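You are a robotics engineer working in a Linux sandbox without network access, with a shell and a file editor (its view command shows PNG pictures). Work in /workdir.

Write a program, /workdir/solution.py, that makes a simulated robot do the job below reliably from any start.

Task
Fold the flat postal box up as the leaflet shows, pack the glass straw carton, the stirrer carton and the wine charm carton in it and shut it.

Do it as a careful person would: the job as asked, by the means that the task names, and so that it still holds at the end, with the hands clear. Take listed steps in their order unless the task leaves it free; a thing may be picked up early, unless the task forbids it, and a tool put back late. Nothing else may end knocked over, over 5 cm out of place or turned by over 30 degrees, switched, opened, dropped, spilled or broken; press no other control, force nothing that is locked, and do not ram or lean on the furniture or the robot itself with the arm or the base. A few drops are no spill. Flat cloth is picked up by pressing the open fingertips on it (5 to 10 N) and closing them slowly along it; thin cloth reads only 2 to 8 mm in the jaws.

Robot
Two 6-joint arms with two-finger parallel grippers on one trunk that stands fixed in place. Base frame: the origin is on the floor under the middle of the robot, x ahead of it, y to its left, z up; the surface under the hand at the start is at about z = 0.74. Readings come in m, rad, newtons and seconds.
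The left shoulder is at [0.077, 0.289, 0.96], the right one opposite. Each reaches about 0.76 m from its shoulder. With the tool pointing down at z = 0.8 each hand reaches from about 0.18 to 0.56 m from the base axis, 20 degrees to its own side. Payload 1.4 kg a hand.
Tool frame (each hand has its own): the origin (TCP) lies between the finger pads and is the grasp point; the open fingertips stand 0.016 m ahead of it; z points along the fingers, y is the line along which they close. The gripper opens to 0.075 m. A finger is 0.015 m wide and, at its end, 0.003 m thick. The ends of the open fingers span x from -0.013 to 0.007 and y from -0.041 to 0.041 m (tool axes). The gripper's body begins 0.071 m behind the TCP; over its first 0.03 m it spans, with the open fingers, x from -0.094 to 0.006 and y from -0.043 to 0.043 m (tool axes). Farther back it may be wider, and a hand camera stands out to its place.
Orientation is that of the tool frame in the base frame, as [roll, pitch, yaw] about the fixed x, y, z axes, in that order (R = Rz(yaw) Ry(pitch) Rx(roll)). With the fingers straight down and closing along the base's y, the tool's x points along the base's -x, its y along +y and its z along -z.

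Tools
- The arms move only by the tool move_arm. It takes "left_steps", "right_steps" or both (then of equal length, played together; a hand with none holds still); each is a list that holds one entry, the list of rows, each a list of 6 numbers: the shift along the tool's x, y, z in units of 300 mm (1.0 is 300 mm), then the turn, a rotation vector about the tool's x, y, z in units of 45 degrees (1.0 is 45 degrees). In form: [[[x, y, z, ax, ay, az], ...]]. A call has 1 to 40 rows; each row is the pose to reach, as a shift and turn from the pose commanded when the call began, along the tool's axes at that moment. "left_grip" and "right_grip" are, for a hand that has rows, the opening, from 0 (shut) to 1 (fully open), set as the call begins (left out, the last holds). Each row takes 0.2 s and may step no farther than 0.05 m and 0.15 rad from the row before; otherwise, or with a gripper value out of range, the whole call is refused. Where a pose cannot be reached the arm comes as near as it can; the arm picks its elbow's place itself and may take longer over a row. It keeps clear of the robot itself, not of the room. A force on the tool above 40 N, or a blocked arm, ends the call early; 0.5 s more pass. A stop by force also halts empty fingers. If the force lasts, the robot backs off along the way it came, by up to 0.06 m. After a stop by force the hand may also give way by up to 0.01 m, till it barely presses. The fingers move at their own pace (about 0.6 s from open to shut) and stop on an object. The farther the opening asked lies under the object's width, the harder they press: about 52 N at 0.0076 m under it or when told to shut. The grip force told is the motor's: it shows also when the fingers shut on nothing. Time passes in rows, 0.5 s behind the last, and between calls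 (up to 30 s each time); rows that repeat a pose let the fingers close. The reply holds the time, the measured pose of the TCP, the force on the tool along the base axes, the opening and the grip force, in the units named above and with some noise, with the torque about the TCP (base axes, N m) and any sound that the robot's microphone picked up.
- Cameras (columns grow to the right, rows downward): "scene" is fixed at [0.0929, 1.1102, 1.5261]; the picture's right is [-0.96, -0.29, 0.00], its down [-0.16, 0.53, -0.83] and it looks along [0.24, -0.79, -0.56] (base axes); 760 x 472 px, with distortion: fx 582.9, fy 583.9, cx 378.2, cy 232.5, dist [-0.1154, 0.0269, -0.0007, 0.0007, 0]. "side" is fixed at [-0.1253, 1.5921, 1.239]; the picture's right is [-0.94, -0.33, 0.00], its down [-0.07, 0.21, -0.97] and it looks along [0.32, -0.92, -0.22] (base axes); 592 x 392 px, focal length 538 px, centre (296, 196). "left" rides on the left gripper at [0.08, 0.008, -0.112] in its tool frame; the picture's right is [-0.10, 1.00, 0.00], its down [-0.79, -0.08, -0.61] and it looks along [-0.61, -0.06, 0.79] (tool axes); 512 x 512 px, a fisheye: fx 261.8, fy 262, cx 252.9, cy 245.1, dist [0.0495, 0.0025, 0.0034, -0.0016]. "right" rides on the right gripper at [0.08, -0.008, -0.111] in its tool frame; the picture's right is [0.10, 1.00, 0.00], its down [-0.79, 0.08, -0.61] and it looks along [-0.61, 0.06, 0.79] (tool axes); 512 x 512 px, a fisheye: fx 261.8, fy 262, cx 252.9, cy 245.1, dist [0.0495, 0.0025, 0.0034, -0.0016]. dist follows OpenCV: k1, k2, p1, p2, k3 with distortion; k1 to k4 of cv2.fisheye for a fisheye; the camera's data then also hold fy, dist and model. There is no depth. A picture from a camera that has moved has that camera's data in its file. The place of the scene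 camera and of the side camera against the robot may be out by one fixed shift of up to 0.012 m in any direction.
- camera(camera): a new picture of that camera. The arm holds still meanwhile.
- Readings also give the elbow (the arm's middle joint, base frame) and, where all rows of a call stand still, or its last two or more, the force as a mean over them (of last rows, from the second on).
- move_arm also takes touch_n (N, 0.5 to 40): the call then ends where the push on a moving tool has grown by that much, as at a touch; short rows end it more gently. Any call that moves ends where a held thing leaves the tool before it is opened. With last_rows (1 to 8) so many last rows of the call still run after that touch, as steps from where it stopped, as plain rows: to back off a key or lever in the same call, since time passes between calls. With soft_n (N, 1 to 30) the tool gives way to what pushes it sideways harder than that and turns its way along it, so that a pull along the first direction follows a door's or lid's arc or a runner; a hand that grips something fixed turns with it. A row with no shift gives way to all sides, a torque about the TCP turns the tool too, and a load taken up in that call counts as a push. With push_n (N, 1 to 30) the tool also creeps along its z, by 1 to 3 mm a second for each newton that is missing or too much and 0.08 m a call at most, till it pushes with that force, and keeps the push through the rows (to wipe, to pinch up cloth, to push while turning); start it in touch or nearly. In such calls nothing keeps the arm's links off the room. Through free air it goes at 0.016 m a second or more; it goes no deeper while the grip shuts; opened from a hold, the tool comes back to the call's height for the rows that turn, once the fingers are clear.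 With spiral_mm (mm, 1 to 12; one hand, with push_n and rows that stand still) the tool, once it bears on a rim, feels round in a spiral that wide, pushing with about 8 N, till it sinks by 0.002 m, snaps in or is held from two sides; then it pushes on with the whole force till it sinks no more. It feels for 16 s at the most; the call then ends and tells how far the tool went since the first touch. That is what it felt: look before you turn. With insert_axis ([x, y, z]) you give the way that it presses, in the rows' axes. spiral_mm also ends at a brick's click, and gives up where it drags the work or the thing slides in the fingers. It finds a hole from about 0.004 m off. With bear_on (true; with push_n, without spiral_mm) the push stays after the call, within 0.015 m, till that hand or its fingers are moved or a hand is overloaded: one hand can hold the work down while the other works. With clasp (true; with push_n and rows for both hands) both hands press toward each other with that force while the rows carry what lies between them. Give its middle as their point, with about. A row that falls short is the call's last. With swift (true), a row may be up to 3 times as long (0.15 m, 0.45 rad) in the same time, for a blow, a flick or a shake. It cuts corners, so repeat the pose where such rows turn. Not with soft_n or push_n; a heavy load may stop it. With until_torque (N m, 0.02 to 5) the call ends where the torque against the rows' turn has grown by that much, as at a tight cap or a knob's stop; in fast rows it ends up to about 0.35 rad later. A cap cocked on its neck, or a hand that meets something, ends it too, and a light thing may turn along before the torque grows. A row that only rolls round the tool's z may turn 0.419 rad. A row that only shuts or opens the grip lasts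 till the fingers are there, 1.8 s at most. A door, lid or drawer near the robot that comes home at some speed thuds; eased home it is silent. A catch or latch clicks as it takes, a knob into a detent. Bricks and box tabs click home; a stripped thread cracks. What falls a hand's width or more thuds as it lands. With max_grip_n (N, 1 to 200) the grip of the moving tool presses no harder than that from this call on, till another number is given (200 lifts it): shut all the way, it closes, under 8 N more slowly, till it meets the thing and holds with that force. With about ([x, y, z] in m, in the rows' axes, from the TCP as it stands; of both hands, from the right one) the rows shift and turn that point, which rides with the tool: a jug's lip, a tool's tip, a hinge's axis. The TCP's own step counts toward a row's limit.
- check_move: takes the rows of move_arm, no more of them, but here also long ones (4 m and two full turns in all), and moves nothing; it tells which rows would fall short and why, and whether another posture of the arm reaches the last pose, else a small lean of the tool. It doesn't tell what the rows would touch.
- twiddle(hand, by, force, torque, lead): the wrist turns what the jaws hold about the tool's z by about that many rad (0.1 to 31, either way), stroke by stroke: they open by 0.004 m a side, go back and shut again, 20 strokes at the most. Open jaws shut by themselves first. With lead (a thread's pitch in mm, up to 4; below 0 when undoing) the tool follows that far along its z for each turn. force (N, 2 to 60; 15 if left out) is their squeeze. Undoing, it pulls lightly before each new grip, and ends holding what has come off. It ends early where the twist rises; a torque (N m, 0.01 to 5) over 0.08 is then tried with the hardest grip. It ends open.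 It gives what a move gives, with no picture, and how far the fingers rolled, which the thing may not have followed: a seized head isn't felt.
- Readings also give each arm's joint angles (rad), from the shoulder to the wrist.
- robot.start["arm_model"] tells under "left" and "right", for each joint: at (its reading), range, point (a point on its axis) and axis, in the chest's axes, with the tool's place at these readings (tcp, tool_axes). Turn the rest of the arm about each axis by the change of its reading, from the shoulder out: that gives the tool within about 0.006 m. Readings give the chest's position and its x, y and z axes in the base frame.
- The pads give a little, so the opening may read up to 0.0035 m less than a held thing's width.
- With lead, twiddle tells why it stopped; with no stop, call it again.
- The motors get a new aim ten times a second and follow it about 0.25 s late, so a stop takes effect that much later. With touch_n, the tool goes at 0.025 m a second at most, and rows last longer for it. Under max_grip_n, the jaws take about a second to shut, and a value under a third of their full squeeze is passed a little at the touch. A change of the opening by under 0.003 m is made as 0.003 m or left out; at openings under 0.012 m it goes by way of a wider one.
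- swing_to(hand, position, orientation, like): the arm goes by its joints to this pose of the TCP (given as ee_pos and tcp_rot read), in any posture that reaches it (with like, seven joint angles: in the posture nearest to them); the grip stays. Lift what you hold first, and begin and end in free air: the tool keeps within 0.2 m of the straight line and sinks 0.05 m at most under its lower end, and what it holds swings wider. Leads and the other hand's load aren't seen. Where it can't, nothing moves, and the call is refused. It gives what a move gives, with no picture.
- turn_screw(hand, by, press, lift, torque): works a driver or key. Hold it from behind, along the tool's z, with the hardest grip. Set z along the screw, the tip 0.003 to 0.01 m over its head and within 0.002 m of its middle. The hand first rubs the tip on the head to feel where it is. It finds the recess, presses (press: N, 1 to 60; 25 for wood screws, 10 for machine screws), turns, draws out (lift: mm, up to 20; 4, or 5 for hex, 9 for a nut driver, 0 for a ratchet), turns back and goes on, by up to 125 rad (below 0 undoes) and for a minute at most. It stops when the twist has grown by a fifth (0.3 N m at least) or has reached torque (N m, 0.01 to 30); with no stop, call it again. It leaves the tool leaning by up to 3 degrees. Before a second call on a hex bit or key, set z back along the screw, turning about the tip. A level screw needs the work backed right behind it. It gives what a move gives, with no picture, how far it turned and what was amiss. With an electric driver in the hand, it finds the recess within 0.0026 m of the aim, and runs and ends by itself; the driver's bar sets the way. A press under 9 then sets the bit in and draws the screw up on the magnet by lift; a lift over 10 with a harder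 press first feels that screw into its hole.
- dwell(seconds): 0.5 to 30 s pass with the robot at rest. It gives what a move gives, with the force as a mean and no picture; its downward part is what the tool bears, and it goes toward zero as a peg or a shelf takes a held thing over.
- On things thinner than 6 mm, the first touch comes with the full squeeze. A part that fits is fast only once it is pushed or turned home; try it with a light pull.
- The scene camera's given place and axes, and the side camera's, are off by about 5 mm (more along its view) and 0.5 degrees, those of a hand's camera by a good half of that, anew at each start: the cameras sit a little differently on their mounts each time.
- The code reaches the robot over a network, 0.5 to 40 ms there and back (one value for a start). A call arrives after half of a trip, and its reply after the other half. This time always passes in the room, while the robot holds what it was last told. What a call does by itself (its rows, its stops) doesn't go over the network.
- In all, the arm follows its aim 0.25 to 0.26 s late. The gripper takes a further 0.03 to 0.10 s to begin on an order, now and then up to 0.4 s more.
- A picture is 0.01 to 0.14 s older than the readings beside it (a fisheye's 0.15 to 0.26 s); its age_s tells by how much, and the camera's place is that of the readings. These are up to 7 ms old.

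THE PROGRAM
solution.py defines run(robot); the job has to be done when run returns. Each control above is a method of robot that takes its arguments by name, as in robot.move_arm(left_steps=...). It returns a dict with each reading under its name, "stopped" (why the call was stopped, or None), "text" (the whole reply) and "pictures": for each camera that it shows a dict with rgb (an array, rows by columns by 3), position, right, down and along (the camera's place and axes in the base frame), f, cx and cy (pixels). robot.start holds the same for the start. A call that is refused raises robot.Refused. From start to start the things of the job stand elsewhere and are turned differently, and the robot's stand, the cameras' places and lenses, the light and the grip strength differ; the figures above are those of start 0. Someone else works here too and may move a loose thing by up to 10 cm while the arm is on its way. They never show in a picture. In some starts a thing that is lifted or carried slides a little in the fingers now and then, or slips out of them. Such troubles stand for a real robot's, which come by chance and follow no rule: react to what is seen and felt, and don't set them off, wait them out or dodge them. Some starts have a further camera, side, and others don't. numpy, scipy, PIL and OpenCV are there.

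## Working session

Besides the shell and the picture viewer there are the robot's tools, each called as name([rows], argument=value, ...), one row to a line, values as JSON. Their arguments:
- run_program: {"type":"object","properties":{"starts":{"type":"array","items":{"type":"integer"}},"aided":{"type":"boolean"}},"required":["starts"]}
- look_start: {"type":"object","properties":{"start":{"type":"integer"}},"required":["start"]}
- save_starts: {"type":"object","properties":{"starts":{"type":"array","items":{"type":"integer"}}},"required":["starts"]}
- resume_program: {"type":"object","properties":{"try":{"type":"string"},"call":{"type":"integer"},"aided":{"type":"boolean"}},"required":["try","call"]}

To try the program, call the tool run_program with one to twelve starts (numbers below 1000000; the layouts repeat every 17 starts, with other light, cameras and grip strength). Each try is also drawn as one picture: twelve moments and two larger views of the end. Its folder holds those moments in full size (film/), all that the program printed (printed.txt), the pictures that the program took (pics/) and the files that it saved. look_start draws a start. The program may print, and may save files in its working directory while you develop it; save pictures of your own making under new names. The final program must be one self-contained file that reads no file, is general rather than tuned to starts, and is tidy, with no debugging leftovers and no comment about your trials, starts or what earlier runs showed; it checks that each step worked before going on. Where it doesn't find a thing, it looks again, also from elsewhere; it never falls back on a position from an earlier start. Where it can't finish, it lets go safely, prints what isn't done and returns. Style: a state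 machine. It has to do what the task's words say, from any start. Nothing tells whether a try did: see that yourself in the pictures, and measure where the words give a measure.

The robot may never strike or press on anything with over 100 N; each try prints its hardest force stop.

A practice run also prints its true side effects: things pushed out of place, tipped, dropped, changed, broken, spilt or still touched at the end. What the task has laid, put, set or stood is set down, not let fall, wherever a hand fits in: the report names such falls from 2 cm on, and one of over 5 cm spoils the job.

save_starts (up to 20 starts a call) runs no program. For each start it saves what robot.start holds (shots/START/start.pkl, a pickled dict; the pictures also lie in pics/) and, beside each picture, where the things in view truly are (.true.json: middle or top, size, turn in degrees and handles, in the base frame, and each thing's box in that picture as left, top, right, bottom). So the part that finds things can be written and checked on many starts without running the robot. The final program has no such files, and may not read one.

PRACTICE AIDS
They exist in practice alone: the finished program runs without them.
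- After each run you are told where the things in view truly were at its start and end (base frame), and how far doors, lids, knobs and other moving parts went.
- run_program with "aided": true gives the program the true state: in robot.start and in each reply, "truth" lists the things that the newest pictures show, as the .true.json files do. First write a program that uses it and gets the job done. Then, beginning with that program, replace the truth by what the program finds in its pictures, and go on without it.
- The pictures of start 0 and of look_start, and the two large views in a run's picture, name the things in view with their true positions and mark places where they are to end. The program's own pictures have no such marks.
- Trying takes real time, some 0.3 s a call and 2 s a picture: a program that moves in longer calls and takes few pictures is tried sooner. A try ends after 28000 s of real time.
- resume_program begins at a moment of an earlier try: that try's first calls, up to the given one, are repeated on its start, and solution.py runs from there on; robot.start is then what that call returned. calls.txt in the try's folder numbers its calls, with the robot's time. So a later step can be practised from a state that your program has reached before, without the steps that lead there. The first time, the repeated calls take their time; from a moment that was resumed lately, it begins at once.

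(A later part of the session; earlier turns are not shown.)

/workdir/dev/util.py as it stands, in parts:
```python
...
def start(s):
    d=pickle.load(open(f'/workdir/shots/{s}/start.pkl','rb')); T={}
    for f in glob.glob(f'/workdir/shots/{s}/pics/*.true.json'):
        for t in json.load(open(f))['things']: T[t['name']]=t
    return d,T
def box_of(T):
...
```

View /workdir/v/a.png

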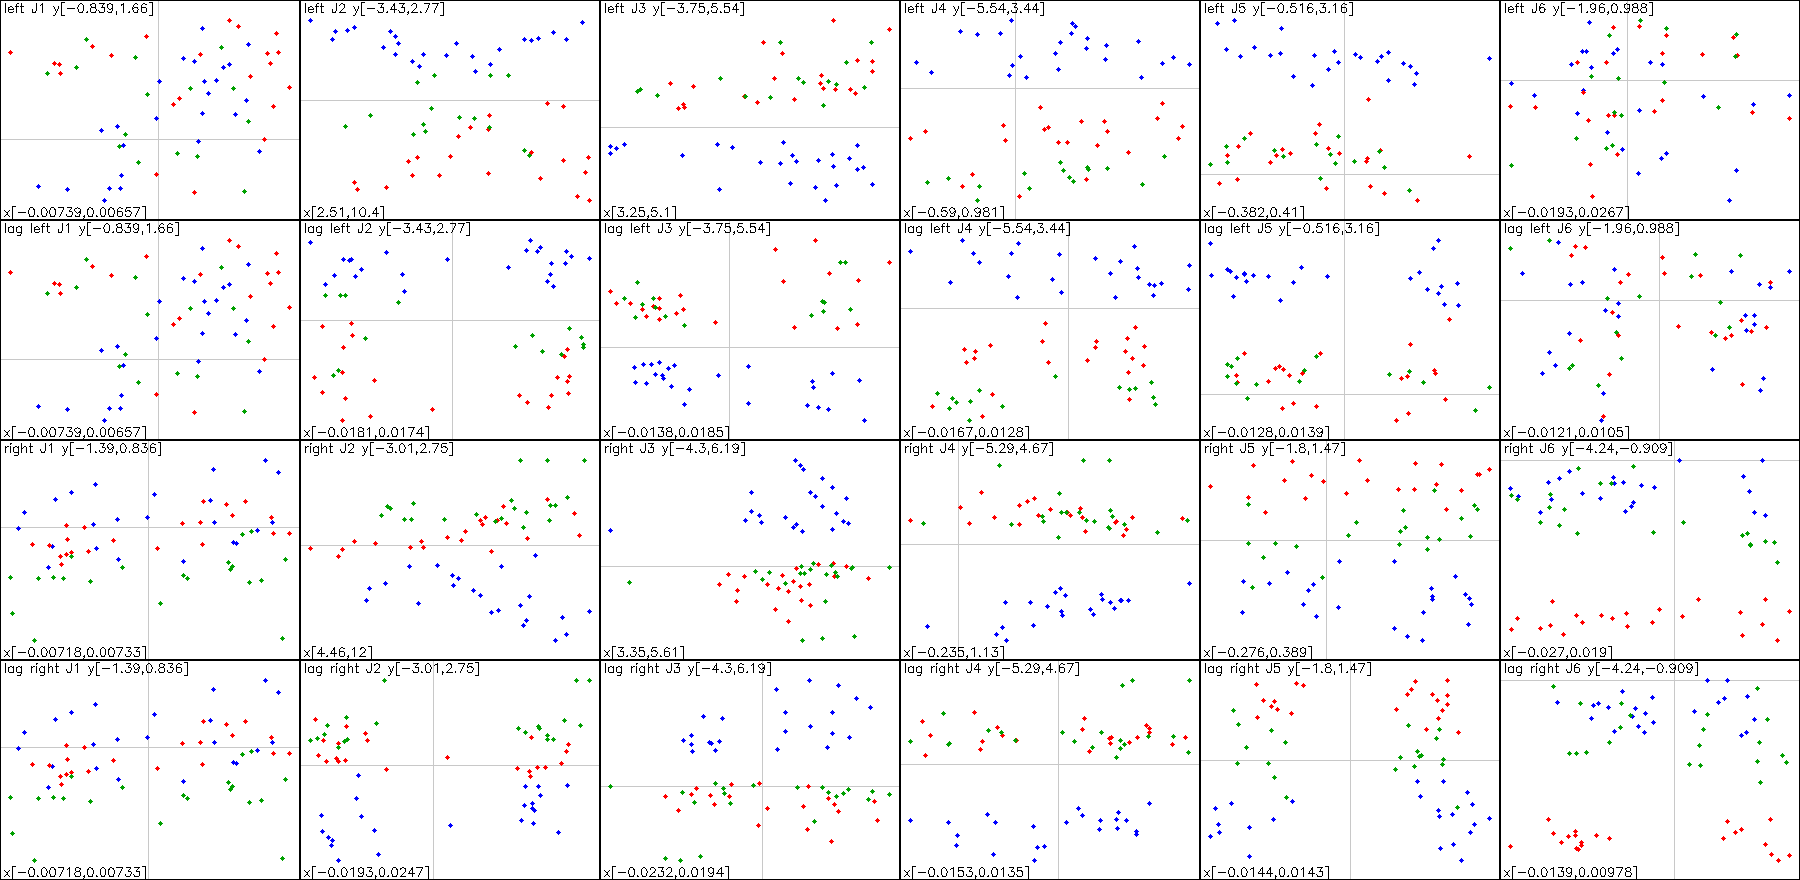

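```bash
cd /workdir/dev; ls -la; cat kin.py; cat hw.py
```

```text
total 143204
drwxr-xr-x 2 agent agent      4096 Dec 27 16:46 .
drwxr-xr-x 8 agent agent      4096 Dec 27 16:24 ..
-rw-r--r-- 1 agent agent 146577401 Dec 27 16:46 cal1.pkl
-rw-r--r-- 1 agent agent      1301 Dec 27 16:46 cal1.py
-rw-r--r-- 1 agent agent      1095 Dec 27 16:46 cal2.py
-rw-r--r-- 1 agent agent      1767 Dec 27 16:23 cam.py
-rw-r--r-- 1 agent agent      1334 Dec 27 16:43 e1.py
-rw-r--r-- 1 agent agent      5283 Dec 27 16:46 fit.py
-rw-r--r-- 1 agent agent      3805 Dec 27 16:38 hw.py
-rw-r--r-- 1 agent agent      3147 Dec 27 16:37 kin.py
-rw-r--r-- 1 agent agent      1798 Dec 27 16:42 model.py
-rw-r--r-- 1 agent agent       802 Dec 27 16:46 plot.py
-rw-r--r-- 1 agent agent       924 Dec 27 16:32 show.py
-rw-r--r-- 1 agent agent      1755 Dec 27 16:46 util.py
import numpy as np
import cv2
from scipy.spatial.transform import Rotation as Rot

def rotvec(v):
    v = np.asarray(v, float); a = np.linalg.norm(v)
    if a < 1e-12: return np.eye(3)
    k = v / a; K = np.array([[0,-k[2],k[1]],[k[2],0,-k[0]],[-k[1],k[0],0]])
    return np.eye(3) + np.sin(a)*K + (1-np.cos(a))*K@K
def logrot(R): return Rot.from_matrix(R).as_rotvec()
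def rx(d): return rotvec([np.radians(d),0,0])
def ry(d): return rotvec([0,np.radians(d),0])
def rz(d): return rotvec([0,0,np.radians(d)])
def pose(p, R=None):
    T = np.eye(4); T[:3,3] = p
    if R is not None: T[:3,:3] = R
    return T
def inv(T):
    return pose(-T[:3,:3].T@T[:3,3], T[:3,:3].T)
def app(T,P): return np.asarray(P,float)@T[:3,:3].T+T[:3,3]
def unit(v):
    v = np.asarray(v, float); return v/np.linalg.norm(v)
def frame(z, x):
    z = unit(z); x = np.asarray(x,float); x = unit(x - z*(x@z))
    return np.column_stack([x, np.cross(z,x), z])
def rpy(R): return Rot.from_matrix(R).as_euler('xyz')
def from_rpy(a): return Rot.from_euler('xyz', a).as_matrix()
DOWN=frame([0,0,-1],[-1,0,0])
SIDE={'left':1,'right':-1}
LIM=np.array([[-2.58,3.01],[-1.535,2.059],[0.035,3.054],[-1.535,1.535],[0.035,3.106],[-2.059,2.059]])
R0=np.array([[0,0,1.],[0,1,0],[-1,0,0]])
def ik(hand,T):
    """joint angles (6) as read, and margin to limits (rad); margin<0: unreachable"""
    s=SIDE[hand]; R=T[:3,:3]
    W=T[:3,3]-R@np.array([0.044,0,0.1663])-np.array([0.06,0.3*s,0.96])
    a1=np.arctan2(W[1],W[0]); c,n=np.cos(a1),np.sin(a1)
    M=np.array([[c,n,0],[-n,c,0],[0,0,1]])@R@R0.T
    phi=np.arctan2(-M[2,0],M[0,0]); a5=np.arcsin(np.clip(M[1,0],-1,1)); a6=np.arctan2(-M[1,2],M[1,1])
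    if phi<-np.pi/2: phi+=2*np.pi
    r=np.hypot(W[0],W[1])-0.02-0.074*np.cos(phi); z=W[2]+0.074*np.sin(phi)
    L1,L2,g=0.264,np.hypot(0.245,0.06),np.arctan2(0.06,0.245)
    d=np.hypot(r,z); ce=(d*d-L1*L1-L2*L2)/(2*L1*L2)
    e=np.arccos(np.clip(ce,-1,1))
    q2=np.arctan2(r,z)-np.arctan2(L2*np.sin(e),L1+L2*np.cos(e)); q3=e+g
    q4=phi-q2-q3+np.pi/2
    q=np.array([-s*a1,q2,q3,q4,np.pi/2+s*a5,-s*a6])
    m=min((q-LIM[:,0]).min(),(LIM[:,1]-q).min(),(L1+L2-d)*10)
    return q,m
def links(hand,q):
    """shoulder, elbow, wrist pitch, wrist centre, tool pose"""
    s=SIDE[hand]; A=rotvec([0,0,-s*q[0]]); p0=np.array([0.06,0.3*s,0.96])+A@[0.02,0,0]
    p1=p0+A@rotvec([0,q[1],0])@[0,0,0.264]
    B=A@rotvec([0,q[1]+q[2]-np.pi/2,0]); p2=p1+B@[0.245,0,0.06]
    C=B@rotvec([0,q[3],0]); p3=p2+C@[0.074,0,0]
    R=C@rotvec([0,0,s*(q[4]-np.pi/2)])@rotvec([-s*q[5],0,0])@R0
    return p0,p1,p2,p3,pose(p3+R@[0.044,0,0.1663],R),C
CAM_R=np.array([[0,1,0],[-0.7915,0,-0.6112],[-0.6112,0,0.7915]])
def look_pose(cam_pos, target, down):
    al=unit(np.array(target,float)-cam_pos); rt=unit(np.cross(down,al)); dn=np.cross(al,rt)
    R=np.column_stack([rt,dn,al])@CAM_R; u,_,vt=np.linalg.svd(R); R=u@vt
    return pose(np.array(cam_pos)-R@np.array([0.08,0,-0.112]),R)
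def jac(hand,q):
    s=SIDE[hand]; p0,p1,p2,p3,T,C=links(hand,q); y=C[:,1]
    ax=np.array([[0,0,-s],y,y,y,s*C[:,2],-s*T[:3,2]]); pt=np.array([[0.06,0.3*s,0.96],p0,p1,p2,p3,p3])
    return np.vstack([np.cross(ax,T[:3,3]-pt).T,ax.T])
LOG=open('log.txt','w') if 'NOLOG' not in globals() else None
def log(*a):
    print(*a,file=LOG,flush=True)
np.set_printoptions(precision=4,suppress=True,linewidth=200)
def meas(r,h): return pose(r[h+'_ee_pos'],from_rpy(r[h+'_tcp_rot']))
def interp(A,B,step=0.03,ang=0.12,about=None):
    w=logrot(B[:3,:3]@A[:3,:3].T); 
    o=np.zeros(3) if about is None else np.array(about)
    a,b=app(A,o),app(B,o)
    n=max(1,int(np.ceil(max(np.linalg.norm(B[:3,3]-A[:3,3])/step,np.linalg.norm(w)/ang))))
    out=[]
    for i in range(1,n+1):
        R=rotvec(w*i/n)@A[:3,:3]; out.append(pose(a+(b-a)*i/n-R@o,R))
    return out
import pickle
class Bot:
    def __init__(s,robot,cmd=None):
        s.robot=robot; s.r=robot.start; s.rec=[]
        s.cmd=cmd or {h:meas(s.r,h) for h in SIDE}
    def T(s,h): return meas(s.r,h)
    def note(s,r,tag=''):
        s.r=r; s.rec.append(dict(tag=tag,cmd={h:s.cmd[h].copy() for h in SIDE},r={k:v for k,v in r.items() if k not in('pictures',)}))
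    def save(s): pickle.dump(s.rec,open('rec.pkl','wb'))
    def swing(s,h,T):
        r=s.robot.swing_to(hand=h,position=list(T[:3,3]),orientation=list(rpy(T[:3,:3]))); s.cmd[h]=T.copy(); s.note(r,'swing'); return r
    def rows(s,paths,grips={},tag='',**kw):
        n=max(len(p) for p in paths.values()); a={}
        for h,p in paths.items():
            p=list(p)+[p[-1]]*(n-len(p)); I=inv(s.cmd[h]); rows=[]
            for T in p:
                D=I@T; rows.append([float(v) for v in np.r_[D[:3,3]/0.3,logrot(D[:3,:3])/(np.pi/4)]])
            a[h+'_steps']=[rows]
            if h in grips: a[h+'_grip']=grips[h]
        r=s.robot.move_arm(**a,**kw)
        for h,p in paths.items(): s.cmd[h]=p[-1].copy()
        s.note(r,tag)
        if r['stopped']: log('STOPPED',tag,r['stopped'])
        for k in r:
            if 'reach' in k: log('SHORT',tag,k,r[k])
        return r
    def go(s,goals,grips={},step=0.03,ang=0.12,tag='',**kw):
        return s.rows({h:interp(s.cmd[h],T,step,ang) for h,T in goals.items()},grips,tag,**kw)
    def pic(s,c,name=None):
        r=s.robot.camera(camera=c); p=r['pictures'][c]; s.truth=r.get('truth')
        if name: pickle.dump(dict(p=p,truth=s.truth,r={k:v for k,v in s.r.items() if k!='pictures'},cmd=s.cmd),open(name+'.pkl','wb'))
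        return p

TIP=np.array([0,0,0.016])
SHORT={'front wall':'F','wall top':'T','inner wall':'I','left side':'L','right side':'R','left front ear':'lf','right front ear':'rf','left back ear':'lb','right back ear':'rb','back wall':'B','lid':'D','left lid wing':'lw','right lid wing':'rw','lid flap':'P'}
def angles(truth):
    d={SHORT[t['name'][16:]]:t['now'] for t in truth or [] if 'now' in t and t['name'][16:] in SHORT}
    return ' '.join(f'{k}={d[k]:.0f}' for k in SHORT.values() if k in d and abs(d[k])>0.6)
def true_box(truth):
    T={t['name']:t for t in truth}; b=T['flat postal box']
    return pose([b['centre'][0],b['centre'][1],0.74],rz(b['yaw']+90))
def tip_pose(B,p,R,tip=TIP):
    R=B[:3,:3]@R; return pose(app(B,p)-R@tip,R)
def report(b,B,tag,hs=('left',)):
    r=b.r; o=f'{tag} t={r["time"]}'
    for h in hs:
        o+=f' {h[0]} tip {np.round(app(inv(B)@b.T(h),TIP)*1e3,1)} F {np.round(np.array(r[h+"_contact_force"])@B[:3,:3],0)}'
    if r.get('truth'):
        bx=[t for t in r['truth'] if t['name']=='flat postal box']
        if bx: o+=f' box {np.round(app(inv(B),bx[0]["centre"])*1e3).astype(int)} {bx[0]["yaw"]:.0f} {bx[0].get("tilt")}'
        o+=' '+angles(r['truth'])
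    for k in r:
        if 'sound' in k or 'heard' in k: o+=f' {k}:{r[k]}'
    log(o)
KP=np.array([80,80,80,40,11,10.])
def loaded(h,T,F,tip=TIP):
    """command under which the tool, standing at T, pushes with F at tip"""
    q,_=ik(h,T); F=np.asarray(F,float)
    tau=jac(h,q).T@np.r_[F,np.cross(T[:3,:3]@tip,F)]
    return links(h,q+tau/KP)[4]
```

```bash
cd /workdir/dev; cat cam.py model.py fit.py util.py show.py; cat e1.py; cat cal1.py cal2.py
```

```text
import numpy as np, cv2
class Cam:
    def __init__(s,p):
        s.rgb=p.get('rgb'); s.pos=np.array(p['position'],float)
        R=np.array([p['right'],p['down'],p['along']],float); u,_,vt=np.linalg.svd(R); s.R=u@vt
        s.f=np.array([p['f'],p.get('fy',p['f'])]); s.c=np.array([p['cx'],p['cy']])
        s.model=p.get('model','pinhole'); s.dist=np.array(p.get('dist',[0]*5),float)
    def project(s,P):
        X=(np.asarray(P,float)-s.pos)@s.R.T
        k=s.dist
        if s.model=='fisheye':
            r=np.hypot(X[...,0],X[...,1])+1e-12; t=np.arctan2(r,X[...,2]); t2=t*t
            xy=X[...,:2]*(t*(1+t2*(k[0]+t2*(k[1]+t2*(k[2]+t2*k[3]))))/r)[...,None]
        else:
            z=np.maximum(X[...,2],1e-3); x=np.clip(X[...,0]/z,-1.5,1.5); y=np.clip(X[...,1]/z,-1.5,1.5); r2=x*x+y*y
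            g=1+r2*(k[0]+r2*(k[1]+r2*k[4]))
            xy=np.stack([x*g+2*k[2]*x*y+k[3]*(r2+2*x*x),y*g+k[2]*(r2+2*y*y)+2*k[3]*x*y],-1)
        return xy*s.f+s.c
    def rays(s,uv):
        uv=np.asarray(uv,float); xy=(uv-s.c)/s.f; k=s.dist
        if s.model=='fisheye':
            td=np.linalg.norm(xy,axis=-1)+1e-12; t=td.copy()
            for _ in range(10):
                t2=t*t; t=td/(1+t2*(k[0]+t2*(k[1]+t2*(k[2]+t2*k[3]))))
            d=np.concatenate([xy*(np.sin(t)/td)[...,None],np.cos(t)[...,None]],-1)
        else:
            x0,y0=xy[...,0],xy[...,1]; x,y=x0,y0
            for _ in range(10):
                r2=x*x+y*y; g=1+r2*(k[0]+r2*(k[1]+r2*k[4]))
                x,y=(x0-2*k[2]*x*y-k[3]*(r2+2*x*x))/g,(y0-k[2]*(r2+2*y*y)-2*k[3]*x*y)/g
            d=np.stack([x,y,np.ones_like(x)],-1); d/=np.linalg.norm(d,axis=-1,keepdims=True)
        return d@s.R
    def on_plane(s,uv,z):
        d=s.rays(uv); return s.pos+d*((z-s.pos[2])/d[...,2])[...,None]
# ---- the blank: u toward the lid, v to the left, w up; hinge lines at mid thickness
CARD=0.003
def _mirror(pts): return [(u,-v) for u,v in pts][::-1]
def _sym(half): return half+_mirror(half)
_ear=[(0.0732,0.1035),(0.132,0.1035),(0.132,0.1425),(0.112,0.1535),(0.0732,0.1535)]
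_fear=[(-u,v) for u,v in _ear][::-1]
_side=[(-0.0732,0.1015),(0.0732,0.1015),(0.0732,0.1548),(-0.0732,0.1548)]
_wing=[(0.134,0.097),(0.266,0.097),(0.249,0.142),(0.187,0.142),(0.171,0.135),(0.156,0.125),(0.143,0.112)]
# name: parent, hinge point, hinge axis, outline
PANELS={
 'floor':(None,None,None,_sym([(0.0766,0.1015),(-0.0766,0.1015)])),
 'L':('floor',(0,0.1015),(1,0),_side),'R':('floor',(0,-0.1015),(-1,0),_mirror(_side)),
 'lf':('L',(-0.0732,0),(0,1),_fear),'rf':('R',(-0.0732,0),(0,1),_mirror(_fear)),
 'lb':('L',(0.0732,0),(0,-1),_ear),'rb':('R',(0.0732,0),(0,-1),_mirror(_ear)),
 'F':('floor',(-0.0766,0),(0,1),_sym([(-0.0766,0.1025),(-0.1296,0.1025)])),
 'T':('F',(-0.1296,0),(0,1),_sym([(-0.1296,0.0985),(-0.1363,0.0985)])),
 'I':('T',(-0.1363,0),(0,1),_sym([(-0.1363,0.0985),(-0.188,0.0975),(-0.188,0.074),(-0.191,0.072),(-0.191,0.042),(-0.188,0.040)])),
 'B':('floor',(0.0766,0),(0,-1),_sym([(0.1297,0.1015),(0.0766,0.1015)])),
 'D':('B',(0.1297,0),(0,-1),_sym([(0.273,0.097),(0.1297,0.097)])),
 'lw':('D',(0,0.097),(1,0),_wing),'rw':('D',(0,-0.097),(-1,0),_mirror(_wing)),
 'P':('D',(0.273,0),(0,-1),_sym([(0.318,0.078),(0.273,0.090)])),
}
def panel_poses(ang):
    """box-frame pose of each panel's flat coordinates for hinge angles in degrees"""
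    out={}
    for n,(parent,pt,ax,_) in PANELS.items():
        if parent is None: out[n]=np.eye(4); continue
        R=rotvec(np.array([*ax,0.])*np.radians(ang.get(n,0.))); p=np.array([*pt,CARD/2])
        out[n]=out[parent]@pose(p-R@p,R)
    return out
from scipy.ndimage import gaussian_filter1d
# ---- straight pieces of the flat blank that show in a picture
def flat_lines():
    half=[(-0.188,0),(-0.188,0.040),(-0.191,0.042),(-0.191,0.072),(-0.188,0.074),(-0.188,0.0975),(-0.1363,0.0985),None,
          (-0.132,0.1035),(-0.132,0.1425),(-0.112,0.1535),(-0.0732,0.1535),(-0.0732,0.1548),(0.0732,0.1548),(0.0732,0.1535),(0.112,0.1535),(0.132,0.1425),(0.132,0.108),None,
          (0.143,0.112),(0.156,0.125),(0.171,0.135),(0.187,0.142),(0.249,0.142),(0.266,0.097),None,(0.273,0.090),(0.318,0.078),(0.318,0)]
    L=[(a,b,0) for a,b in zip(half,half[1:]) if a and b and np.hypot(a[0]-b[0],a[1]-b[1])>0.01]
    L+=[((u,0),(u,v),1) for u,v in ((-0.0766,0.034),(0.0766,0.098),(0.1297,0.095),(0.273,0.088),(-0.133,0.096))]
    L+=[((-0.07,0.1015),(0.07,0.1015),1),((0.138,0.097),(0.264,0.097),1),((-0.0732,0.106),(-0.0732,0.15),1),((0.0732,0.106),(0.0732,0.15),1)]
    L+=[((b[0],-b[1]),(a[0],-a[1]),k) for a,b,k in L]
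    A=[];Bb=[];K=[]
    for a,b,k in L:
        a,b=np.array(a),np.array(b); n=max(1,int(round(np.linalg.norm(b-a)/0.016)))
        for i in range(n): A.append(a+(b-a)*(i+0.1)/n); Bb.append(a+(b-a)*(i+0.9)/n); K.append(k)
    return np.array(A),np.array(Bb),np.array(K)
FA,FB,FK=flat_lines()
def features(rgb):
    im=rgb.astype(np.float32)+3; L=np.log(im); lum=np.log(im.mean(2))
    s=cv2.GaussianBlur(L,(0,0),1.0); rg=s[...,0]-s[...,1]; gb=s[...,1]-s[...,2]
    ok=((s[...,0]-s[...,2]>0.25)&(rg>0.06)&(rg<0.5)&(gb<0.75)&(s.mean(2)>np.log(45))).astype(np.uint8)
    ok=cv2.morphologyEx(ok,cv2.MORPH_CLOSE,np.ones((5,5),np.uint8)); ok=cv2.erode(ok,np.ones((5,5),np.uint8))
    return np.dstack([lum,L[...,0]-L[...,1],L[...,1]-L[...,2],ok.astype(np.float32)])
def profiles(feat,pa,pb,R,step=0.5):
    t=pb-pa; n=np.stack([t[:,1],-t[:,0]],-1); n/=np.linalg.norm(n,axis=1,keepdims=True)+1e-9
    off=np.arange(-R,R+1e-6,step); s=np.linspace(0,1,7)
    uv=(pa[:,None,None]+t[:,None,None]*s[None,:,None,None]+n[:,None,None]*off[None,None,:,None]).astype(np.float32)
    uv=uv.reshape(-1,len(off),2)
    p=cv2.remap(feat,uv[...,0],uv[...,1],cv2.INTER_LINEAR).reshape(len(pa),7,len(off),4)
    return p.mean(1),n,off
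def flat_response(cam,feat,B,R):
    out=np.stack([-(FB-FA)[:,1],(FB-FA)[:,0]],-1); out/=np.linalg.norm(out,axis=1,keepdims=True)
    c=app(inv(B),cam.pos); facing=((c[:2]-FA)*out).sum(1)>0
    w=np.where((FK==0)&facing,CARD/2,CARD)
    a,b=np.c_[FA,w],np.c_[FB,w]; mid=(a+b)/2
    pa,pb=cam.project(app(B,a)),cam.project(app(B,b))
    p,n,off=profiles(feat,pa,pb,R)
    px=((cam.project(app(B,mid+np.c_[out,0*w]*0.001))-cam.project(app(B,mid)))*n).sum(1)
    ok=p[...,3]>0.99
    step=gaussian_filter1d(p[...,1],2.4,axis=1,order=1)*2.4*2.5*np.sign(px)[:,None]
    r=np.tanh(step/0.05)
    for lo,hi,s in ((0,0.6,2.4),(0.6,1.1,3.6),(1.1,2,6),(2,99,10)):
        m=(FK==1)&(np.abs(px)>=lo)&(np.abs(px)<hi)
        if m.any(): r[m]=np.tanh(gaussian_filter1d(p[m,:,0],s,axis=1,order=2,truncate=5)*s*s/0.04)
    return mid,n,off,np.where(ok,r,0),ok,px
def moved(B,d,about):
    R=rotvec(d[3:6]); return pose(about+d[:3]-R@about,R)@B
def climb(J,off,resp,sigma,rng,rounds=5,n=500):
    """the change of the parameters under which the pieces, moved by J, meet the most response"""
    idx=np.arange(len(J)); mean=np.zeros(len(sigma)); Lc=np.diag(sigma); st=off[1]-off[0]
    for k in range(rounds):
        d=mean+rng.standard_normal((n,len(sigma)))@Lc.T; d[0]=mean
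        spread=np.sqrt(np.median(((J@Lc)**2).sum(1))); blur=max(0.5,0.22*spread)
        r=gaussian_filter1d(np.maximum(resp,0)**2,blur/st,axis=1,mode='constant')*np.sqrt(1+(blur/1.5)**2)
        i=np.clip(np.rint((d@J.T-off[0])/st).astype(int),0,len(off)-1)
        sc=r[idx,i].sum(1)-0.5*((d/sigma)**2).sum(1)
        top=d[np.argsort(-sc)[:n//16]]; mean=top[:n//40].mean(0)
        Lc=np.linalg.cholesky(0.8*np.cov(top.T)+0.08*Lc@Lc.T)
    return mean
def peaks(off,resp,centre,win):
    g=resp*np.exp(-0.5*((off[None]-centre[:,None])/win)**2); i=np.clip(g.argmax(1),1,len(off)-2); k=np.arange(len(i))
    for _ in range(4): i=np.clip(i+np.argmax(np.stack([resp[k,i-1],resp[k,i]+1e-9,resp[k,i+1]]),0)-1,1,len(off)-2)
    a,b,c=resp[k,i-1],resp[k,i],resp[k,i+1]
    return off[i]+np.clip(0.5*(a-c)/np.minimum(a-2*b+c,-1e-6),-1,1)*(off[1]-off[0]),b
def fit_flat(cam,B,sigma,about,seed=0):
    feat=features(cam.rgb); rng=np.random.default_rng(seed); sigma=np.array(sigma); B0=B
    def lin(B,R):
        mid,n,off,resp,ok,px=flat_response(cam,feat,B,R); p0=cam.project(app(B,mid))
        J=np.stack([((cam.project(app(moved(B,e*1e-4,about),mid))-p0)*n).sum(1)/1e-4 for e in np.eye(6)],1)
        return J,off,resp,ok,px
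    for R,sc in ((45,1),(20,0.35),(10,0.12)):
        J,off,resp,ok,px=lin(B,R); m=ok.any(1)
        B=moved(B,climb(J[m],off,resp[m],sigma*sc,rng),about)
    for win in (3,2,1.5,1.5):
        J,off,resp,ok,px=lin(B,16); e,s=peaks(off,resp,np.zeros(len(J)),win); seen=ok[:,len(off)//2]
        d=np.zeros(6)
        for _ in range(4):
            w=seen*np.clip(s,0,1)**2/(1+((e-J@d)/0.8)**2)**2/0.5**2
            H=J.T@(J*w[:,None])+np.diag(1/sigma**2); d=np.linalg.solve(H,J.T@(w*e))
        B=moved(B,d,about)
    good=seen&(s>0.25)&(np.abs(e-J@d)<1.5)
    return B,H,good.sum(),seen.sum(),np.where(good,(e-J@d)/px,np.nan)
import pickle,json,glob
import numpy as np,cv2
from kin import *
from cam import *
exec(open('/workdir/dev/model.py').read())
np.set_printoptions(precision=3,suppress=True,linewidth=170)
def start(s):
    d=pickle.load(open(f'/workdir/shots/{s}/start.pkl','rb')); T={}
    for f in glob.glob(f'/workdir/shots/{s}/pics/*.true.json'):
        for t in json.load(open(f))['things']: T[t['name']]=t
    return d,T
def box_of(T):
    b=T['flat postal box']; P=[];Q=[]
    ref={'left side':(0,0.1015),'right side':(0,-0.1015),'front wall':(-0.0766,0),'back wall':(0.0766,0),'wall top':(-0.1296,0),'lid':(0.1297,0),'left front ear':(-0.0732,0.1288),'right front ear':(-0.0732,-0.1288),'left back ear':(0.0732,0.1288),'right back ear':(0.0732,-0.1288),'inner wall':(-0.1363,0)}
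    for n,p in ref.items():
        t=T.get('flat postal box '+n)
        if t and abs(t['pivot'][2]-0.7415)<0.0012: P.append(p);Q.append(t['pivot'][:2])
    P.append((0,0));Q.append(b['centre'][:2]); P=np.array(P)@[1,1j];Q=np.array(Q)@[1,1j]
    r=((Q-Q.mean())*np.conj(P-P.mean())).sum(); a=np.angle(r) if len(P)>2 else np.radians(b['yaw']+90); c=Q.mean()-np.exp(1j*a)*P.mean()
    return pose([c.real,c.imag,0.74],rz(np.degrees(a)))
exec(open('/workdir/dev/fit.py').read())
def load(run,n): 
    return pickle.load(open(glob.glob(f'/workdir/runs/{run}*/{n}.pkl')[0],'rb'))
def draw(cam,B,ang={},im=None,col=(0,255,0)):
    im=cam.rgb[...,::-1].copy() if im is None else im
    for n,T in panel_poses(ang).items():
        P=np.array(PANELS[n][3]); P=np.concatenate([np.linspace(a,b,6) for a,b in zip(P,np.roll(P,-1,0))])
        uv=cam.project(app(B@T,np.c_[P,np.full(len(P),CARD/2)])); cv2.polylines(im,[np.int32(np.clip(uv,-2000,2000)*16)],True,col,1,cv2.LINE_AA,4)
    return im
import sys,glob,pickle,cv2,numpy as np
# show.py run name[:x0,y0,x1,y1] ... -> v/a.png
run=sorted(glob.glob('/workdir/runs/*'))[-1] if sys.argv[1]=='-' else glob.glob(f'/workdir/runs/{int(sys.argv[1]):03d}_*')[0]
H=int(sys.argv[2]); cols=int(sys.argv[3]); ims=[]
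for a in sys.argv[4:]:
    n,_,c=a.partition(':')
    if n.startswith('film'):
        im=cv2.imread(sorted(glob.glob(f'{run}/film/*'))[int(n[4:])])
    else: im=pickle.load(open(f'{run}/{n}.pkl','rb'))['p']['rgb'][...,::-1]
    if c: x0,y0,x1,y1=map(int,c.split(',')); im=im[y0:y1,x0:x1]
    im=cv2.resize(np.ascontiguousarray(im),(int(im.shape[1]*H/im.shape[0]),H),interpolation=cv2.INTER_CUBIC)
    cv2.putText(im,n,(4,16),0,0.55,(0,255,255),2); ims.append(im)
rows=[np.hstack(ims[i:i+cols]) for i in range(0,len(ims),cols)]; W=max(r.shape[1] for r in rows)
cv2.imwrite('/workdir/v/a.png',np.vstack([np.pad(r,((0,0),(0,W-r.shape[1]),(0,0))) for r in rows]))
def run(robot):
    b=Bot(robot); B=true_box(robot.start['truth']); rng=np.random.default_rng(1); c=B[:3,3]
    b.pic('scene','scene')
    for h in ('left','right'):
        if h=='right': b.swing('left',pose([0.33,0.45,0.97],DOWN))
        else: b.swing('right',pose([0.33,-0.35,0.97],DOWN))
        n=0
        while n<26:
            p=c+rng.uniform(-1,1,3)*[0.14,0.18,0.05]+[0,-0.03 if h=='right' else 0,0.14]
            R=rx(rng.uniform(-50,50))@ry(rng.uniform(-45,15))@rz(rng.uniform(-120,120))@DOWN
            T=pose(p,R); cam=app(T,[0.08,0,-0.112]); look=R@unit([-0.25,0,0.97])
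            if ik(h,T)[1]<0.15 or cam[0]<0.2 or unit(c-cam)@look<0.85 or cam[2]<0.87: continue
            try: b.swing(h,T)
            except robot.Refused: continue
            b.note(robot.dwell(seconds=0.5)); b.pic(h,f'{h}{n:02d}'); n+=1
        # under load
        R=rz(50 if h=='right' else 0)@DOWN
        if h=='right': R=rx(25)@R
        T=tip_pose(B,[0.03,-0.03,0.003],R); b.swing(h,pose(T[:3,3]+[0,0,0.06],T[:3,:3])); b.go({h:pose(T[:3,3]+[0,0,0.01],T[:3,:3])},{h:0})
        for k,F in enumerate([(0,0,-5),(0,0,-20),(0,4,-20),(0,-4,-20),(4,0,-20),(-4,0,-20)]):
            b.go({h:loaded(h,T,F)},step=0.01); b.pic(h,f'{h}{n:02d}'); n+=1; report(b,B,str(F),[h])
        b.go({h:pose(T[:3,3]+[0,0,0.08],T[:3,:3])},{h:1})
    b.save()
from util import *
import time,os
out=[];ims=[];res=[]
for run in ('010_start0','010_start13','010_start9'):
  for h in SIDE:
    for i in range(32):
        if not os.path.exists(f'../runs/{run}/{h}{i:02d}.pkl'): continue
        e=load(run,f'{h}{i:02d}'); T={t['name']:t for t in e['truth']}
        if 'flat postal box' not in T: continue
        B=box_of(T); cam=Cam(e['p']); t=time.time()
        Bf,H,g,n,r=fit_flat(cam,B,[0.006]*3+[0.04]*3,cam.pos)
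        D=B@inv(Bf); Tm=pose(e['r'][h+'_ee_pos'],from_rpy(e['r'][h+'_tcp_rot'])); Tt=D@Tm
        out.append(dict(run=run,h=h,i=i,Tm=Tm,Tt=Tt,H=H,g=g,n=n,cam=e['p'],cmd=e['cmd'][h],D=D,F=e['r'][h+'_contact_force'])); 
        if g>0.7*n: res.append(r)
        if run=='010_start0' and (i%3==0 or i>25): print(h,i,g,n,'dp',(Tt[:3,3]-Tm[:3,3])*1e3,'tool rot',np.degrees(Tm[:3,:3].T@logrot(D[:3,:3])),round(time.time()-t,2))
        if run=='010_start0' and i in(0,5,27): ims.append(draw(cam,Bf))
pickle.dump(out,open('cal1.pkl','wb'))
cv2.imwrite('../v/a.png',np.vstack([np.hstack(ims[:3]),np.hstack(ims[3:])])[::1])
r=np.nanmedian(res,0); N=len(r)//2
print([ (tuple(np.round((FA[i]+FB[i])*500).astype(int).tolist()),round(float(r[i]),1)) for i in range(N) if abs(r[i])>0.5])
print(np.percentile([o['g']/max(o['n'],1) for o in out],[5,20,50,90]))
from util import *
from plot import *
out=pickle.load(open('cal1.pkl','rb'))
def grav(h,q):
    p0,p1,p2,p3,T,C=links(h,q); s=SIDE[h]; y=C[:,1]
    ax=np.array([[0,0,-s],y,y,y,s*C[:,2],-s*T[:3,2]]); pt=[np.array([0.06,0.3*s,0.96]),p0,p1,p2,p3,p3]
    ms=[(1,1.3,(p0+p1)/2),(2,0.9,(p1+p2)/2),(3,0.45,(p2+p3)/2),(4,0.35,p3+T[:3,2]*0.02),(5,0.65,app(T,[-0.038,0,-0.09]))]
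    return np.array([sum(ax[j]@np.cross(c-pt[j],[0,0,-9.81*m]) for k,m,c in ms if k>=j) for j in range(6)])
rows=[]
for h in SIDE:
    O=[o for o in out if o['h']==h and o['g']>85 and o['i']<26]
    dq=np.array([ik(h,o['Tt'])[0]-ik(h,o['Tm'])[0] for o in O]); G=np.array([grav(h,ik(h,o['Tm'])[0]) for o in O])
    lag=np.array([ik(h,o['Tm'])[0]-ik(h,o['cmd'])[0] for o in O])
    col=[['010_start0','010_start13','010_start9'].index(o['run']) for o in O]
    rows.append(np.hstack([scatter(G[:,j] if j else lag[:,0],np.degrees(dq[:,j]),f'{h} J{j+1}',col) for j in range(6)]))
    rows.append(np.hstack([scatter(lag[:,j],np.degrees(dq[:,j]),f'lag {h} J{j+1}',col) for j in range(6)]))
cv2.imwrite('../v/a.png',np.vstack(rows))
```

View /workdir/start0/pics/000_scene.png

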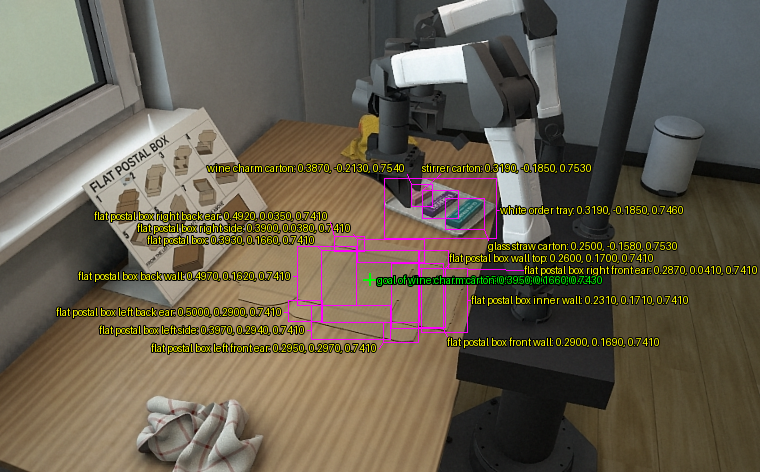

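```bash
cd /workdir/dev; ls ../runs ../v; cat plot.py; python3 - <<'E'
from util import *
for s in range(17):
    d,T=start(s); B=box_of(T)
    o=f"{s:2d} box {np.round(B[:2,3],3)} u-dir {np.degrees(np.arctan2(B[1,0],B[0,0])):.0f}"
    for n,t in T.items():
        if 'flat postal' in n or 'carton' in n: continue
        o+=f" | {n[:8]} {np.round(t.get('centre',t.get('top',[0,0,0]))[:2],2)} {t.get('yaw')}"
    print(o)
E
```

```text
../runs:
002_start0
003_start0
004_start0
005_start0
006_start0
007_start0
008_start0
009_start0
010_start0
010_start13
010_start9

../v:
a.png
all0.png
all1.png
b.png
box.png
leaf.png
left.png
ortho.png
import numpy as np,cv2
def scatter(x,y,title='',col=None,w=300,h=220,yr=None):
    im=np.full((h,w,3),255,np.uint8); x=np.array(x,float);y=np.array(y,float)
    x0,x1=x.min(),x.max(); y0,y1=yr or np.percentile(y,[1,99]); 
    X=lambda v:int(10+(v-x0)/(x1-x0+1e-12)*(w-20)); Y=lambda v:int(h-20-(np.clip(v,y0,y1)-y0)/(y1-y0+1e-12)*(h-40))
    cv2.line(im,(X(0),0),(X(0),h),(200,200,200));cv2.line(im,(0,Y(0)),(w,Y(0)),(200,200,200))
    C=[(255,0,0),(0,0,255),(0,160,0),(0,0,0),(200,0,200),(0,160,200)]
    for i in range(len(x)): cv2.circle(im,(X(x[i]),Y(y[i])),2,C[0 if col is None else int(col[i])%6],-1)
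    cv2.putText(im,f'{title} y[{y0:.3g},{y1:.3g}]',(3,12),0,0.42,(0,0,0)); cv2.putText(im,f'x[{x0:.3g},{x1:.3g}]',(3,h-4),0,0.42,(0,0,0))
    cv2.rectangle(im,(0,0),(w-1,h-1),(0,0,0)); return im
 0 box [0.393 0.166] u-dir -2 | white or [ 0.32 -0.18] 68.0
 1 box [0.352 0.164] u-dir -16 | white or [ 0.36 -0.2 ] 154.0
 2 box [0.449 0.145] u-dir 1 | white or [ 0.48 -0.18] 18.0
 3 box [0.467 0.347] u-dir -11 | yellow t [ 0.63 -0.33] None
 4 box [0.425 0.233] u-dir 26
 5 box [0.387 0.286] u-dir 116 | yellow t [ 0.58 -0.38] None | white or [ 0.32 -0.14] 87.0
 6 box [0.415 0.251] u-dir 47
 7 box [0.462 0.085] u-dir 26
 8 box [0.482 0.202] u-dir 67 | white or [ 0.42 -0.19] 85.0
 9 box [0.425 0.162] u-dir 79 | white or [ 0.4  -0.17] 85.0
10 box [0.483 0.18 ] u-dir 63
11 box [0.409 0.198] u-dir 131 | white or [ 0.43 -0.16] -113.0
12 box [0.435 0.164] u-dir 65 | white or [ 0.44 -0.21] -48.0
13 box [0.418 0.089] u-dir -1 | white or [ 0.39 -0.26] -103.0
14 box [0.471 0.21 ] u-dir 52 | white or [ 0.34 -0.12] -69.0
15 box [0.403 0.165] u-dir -7 | white or [ 0.51 -0.16] -148.0
16 box [0.409 0.247] u-dir 11 | yellow t [ 0.58 -0.33] None
```

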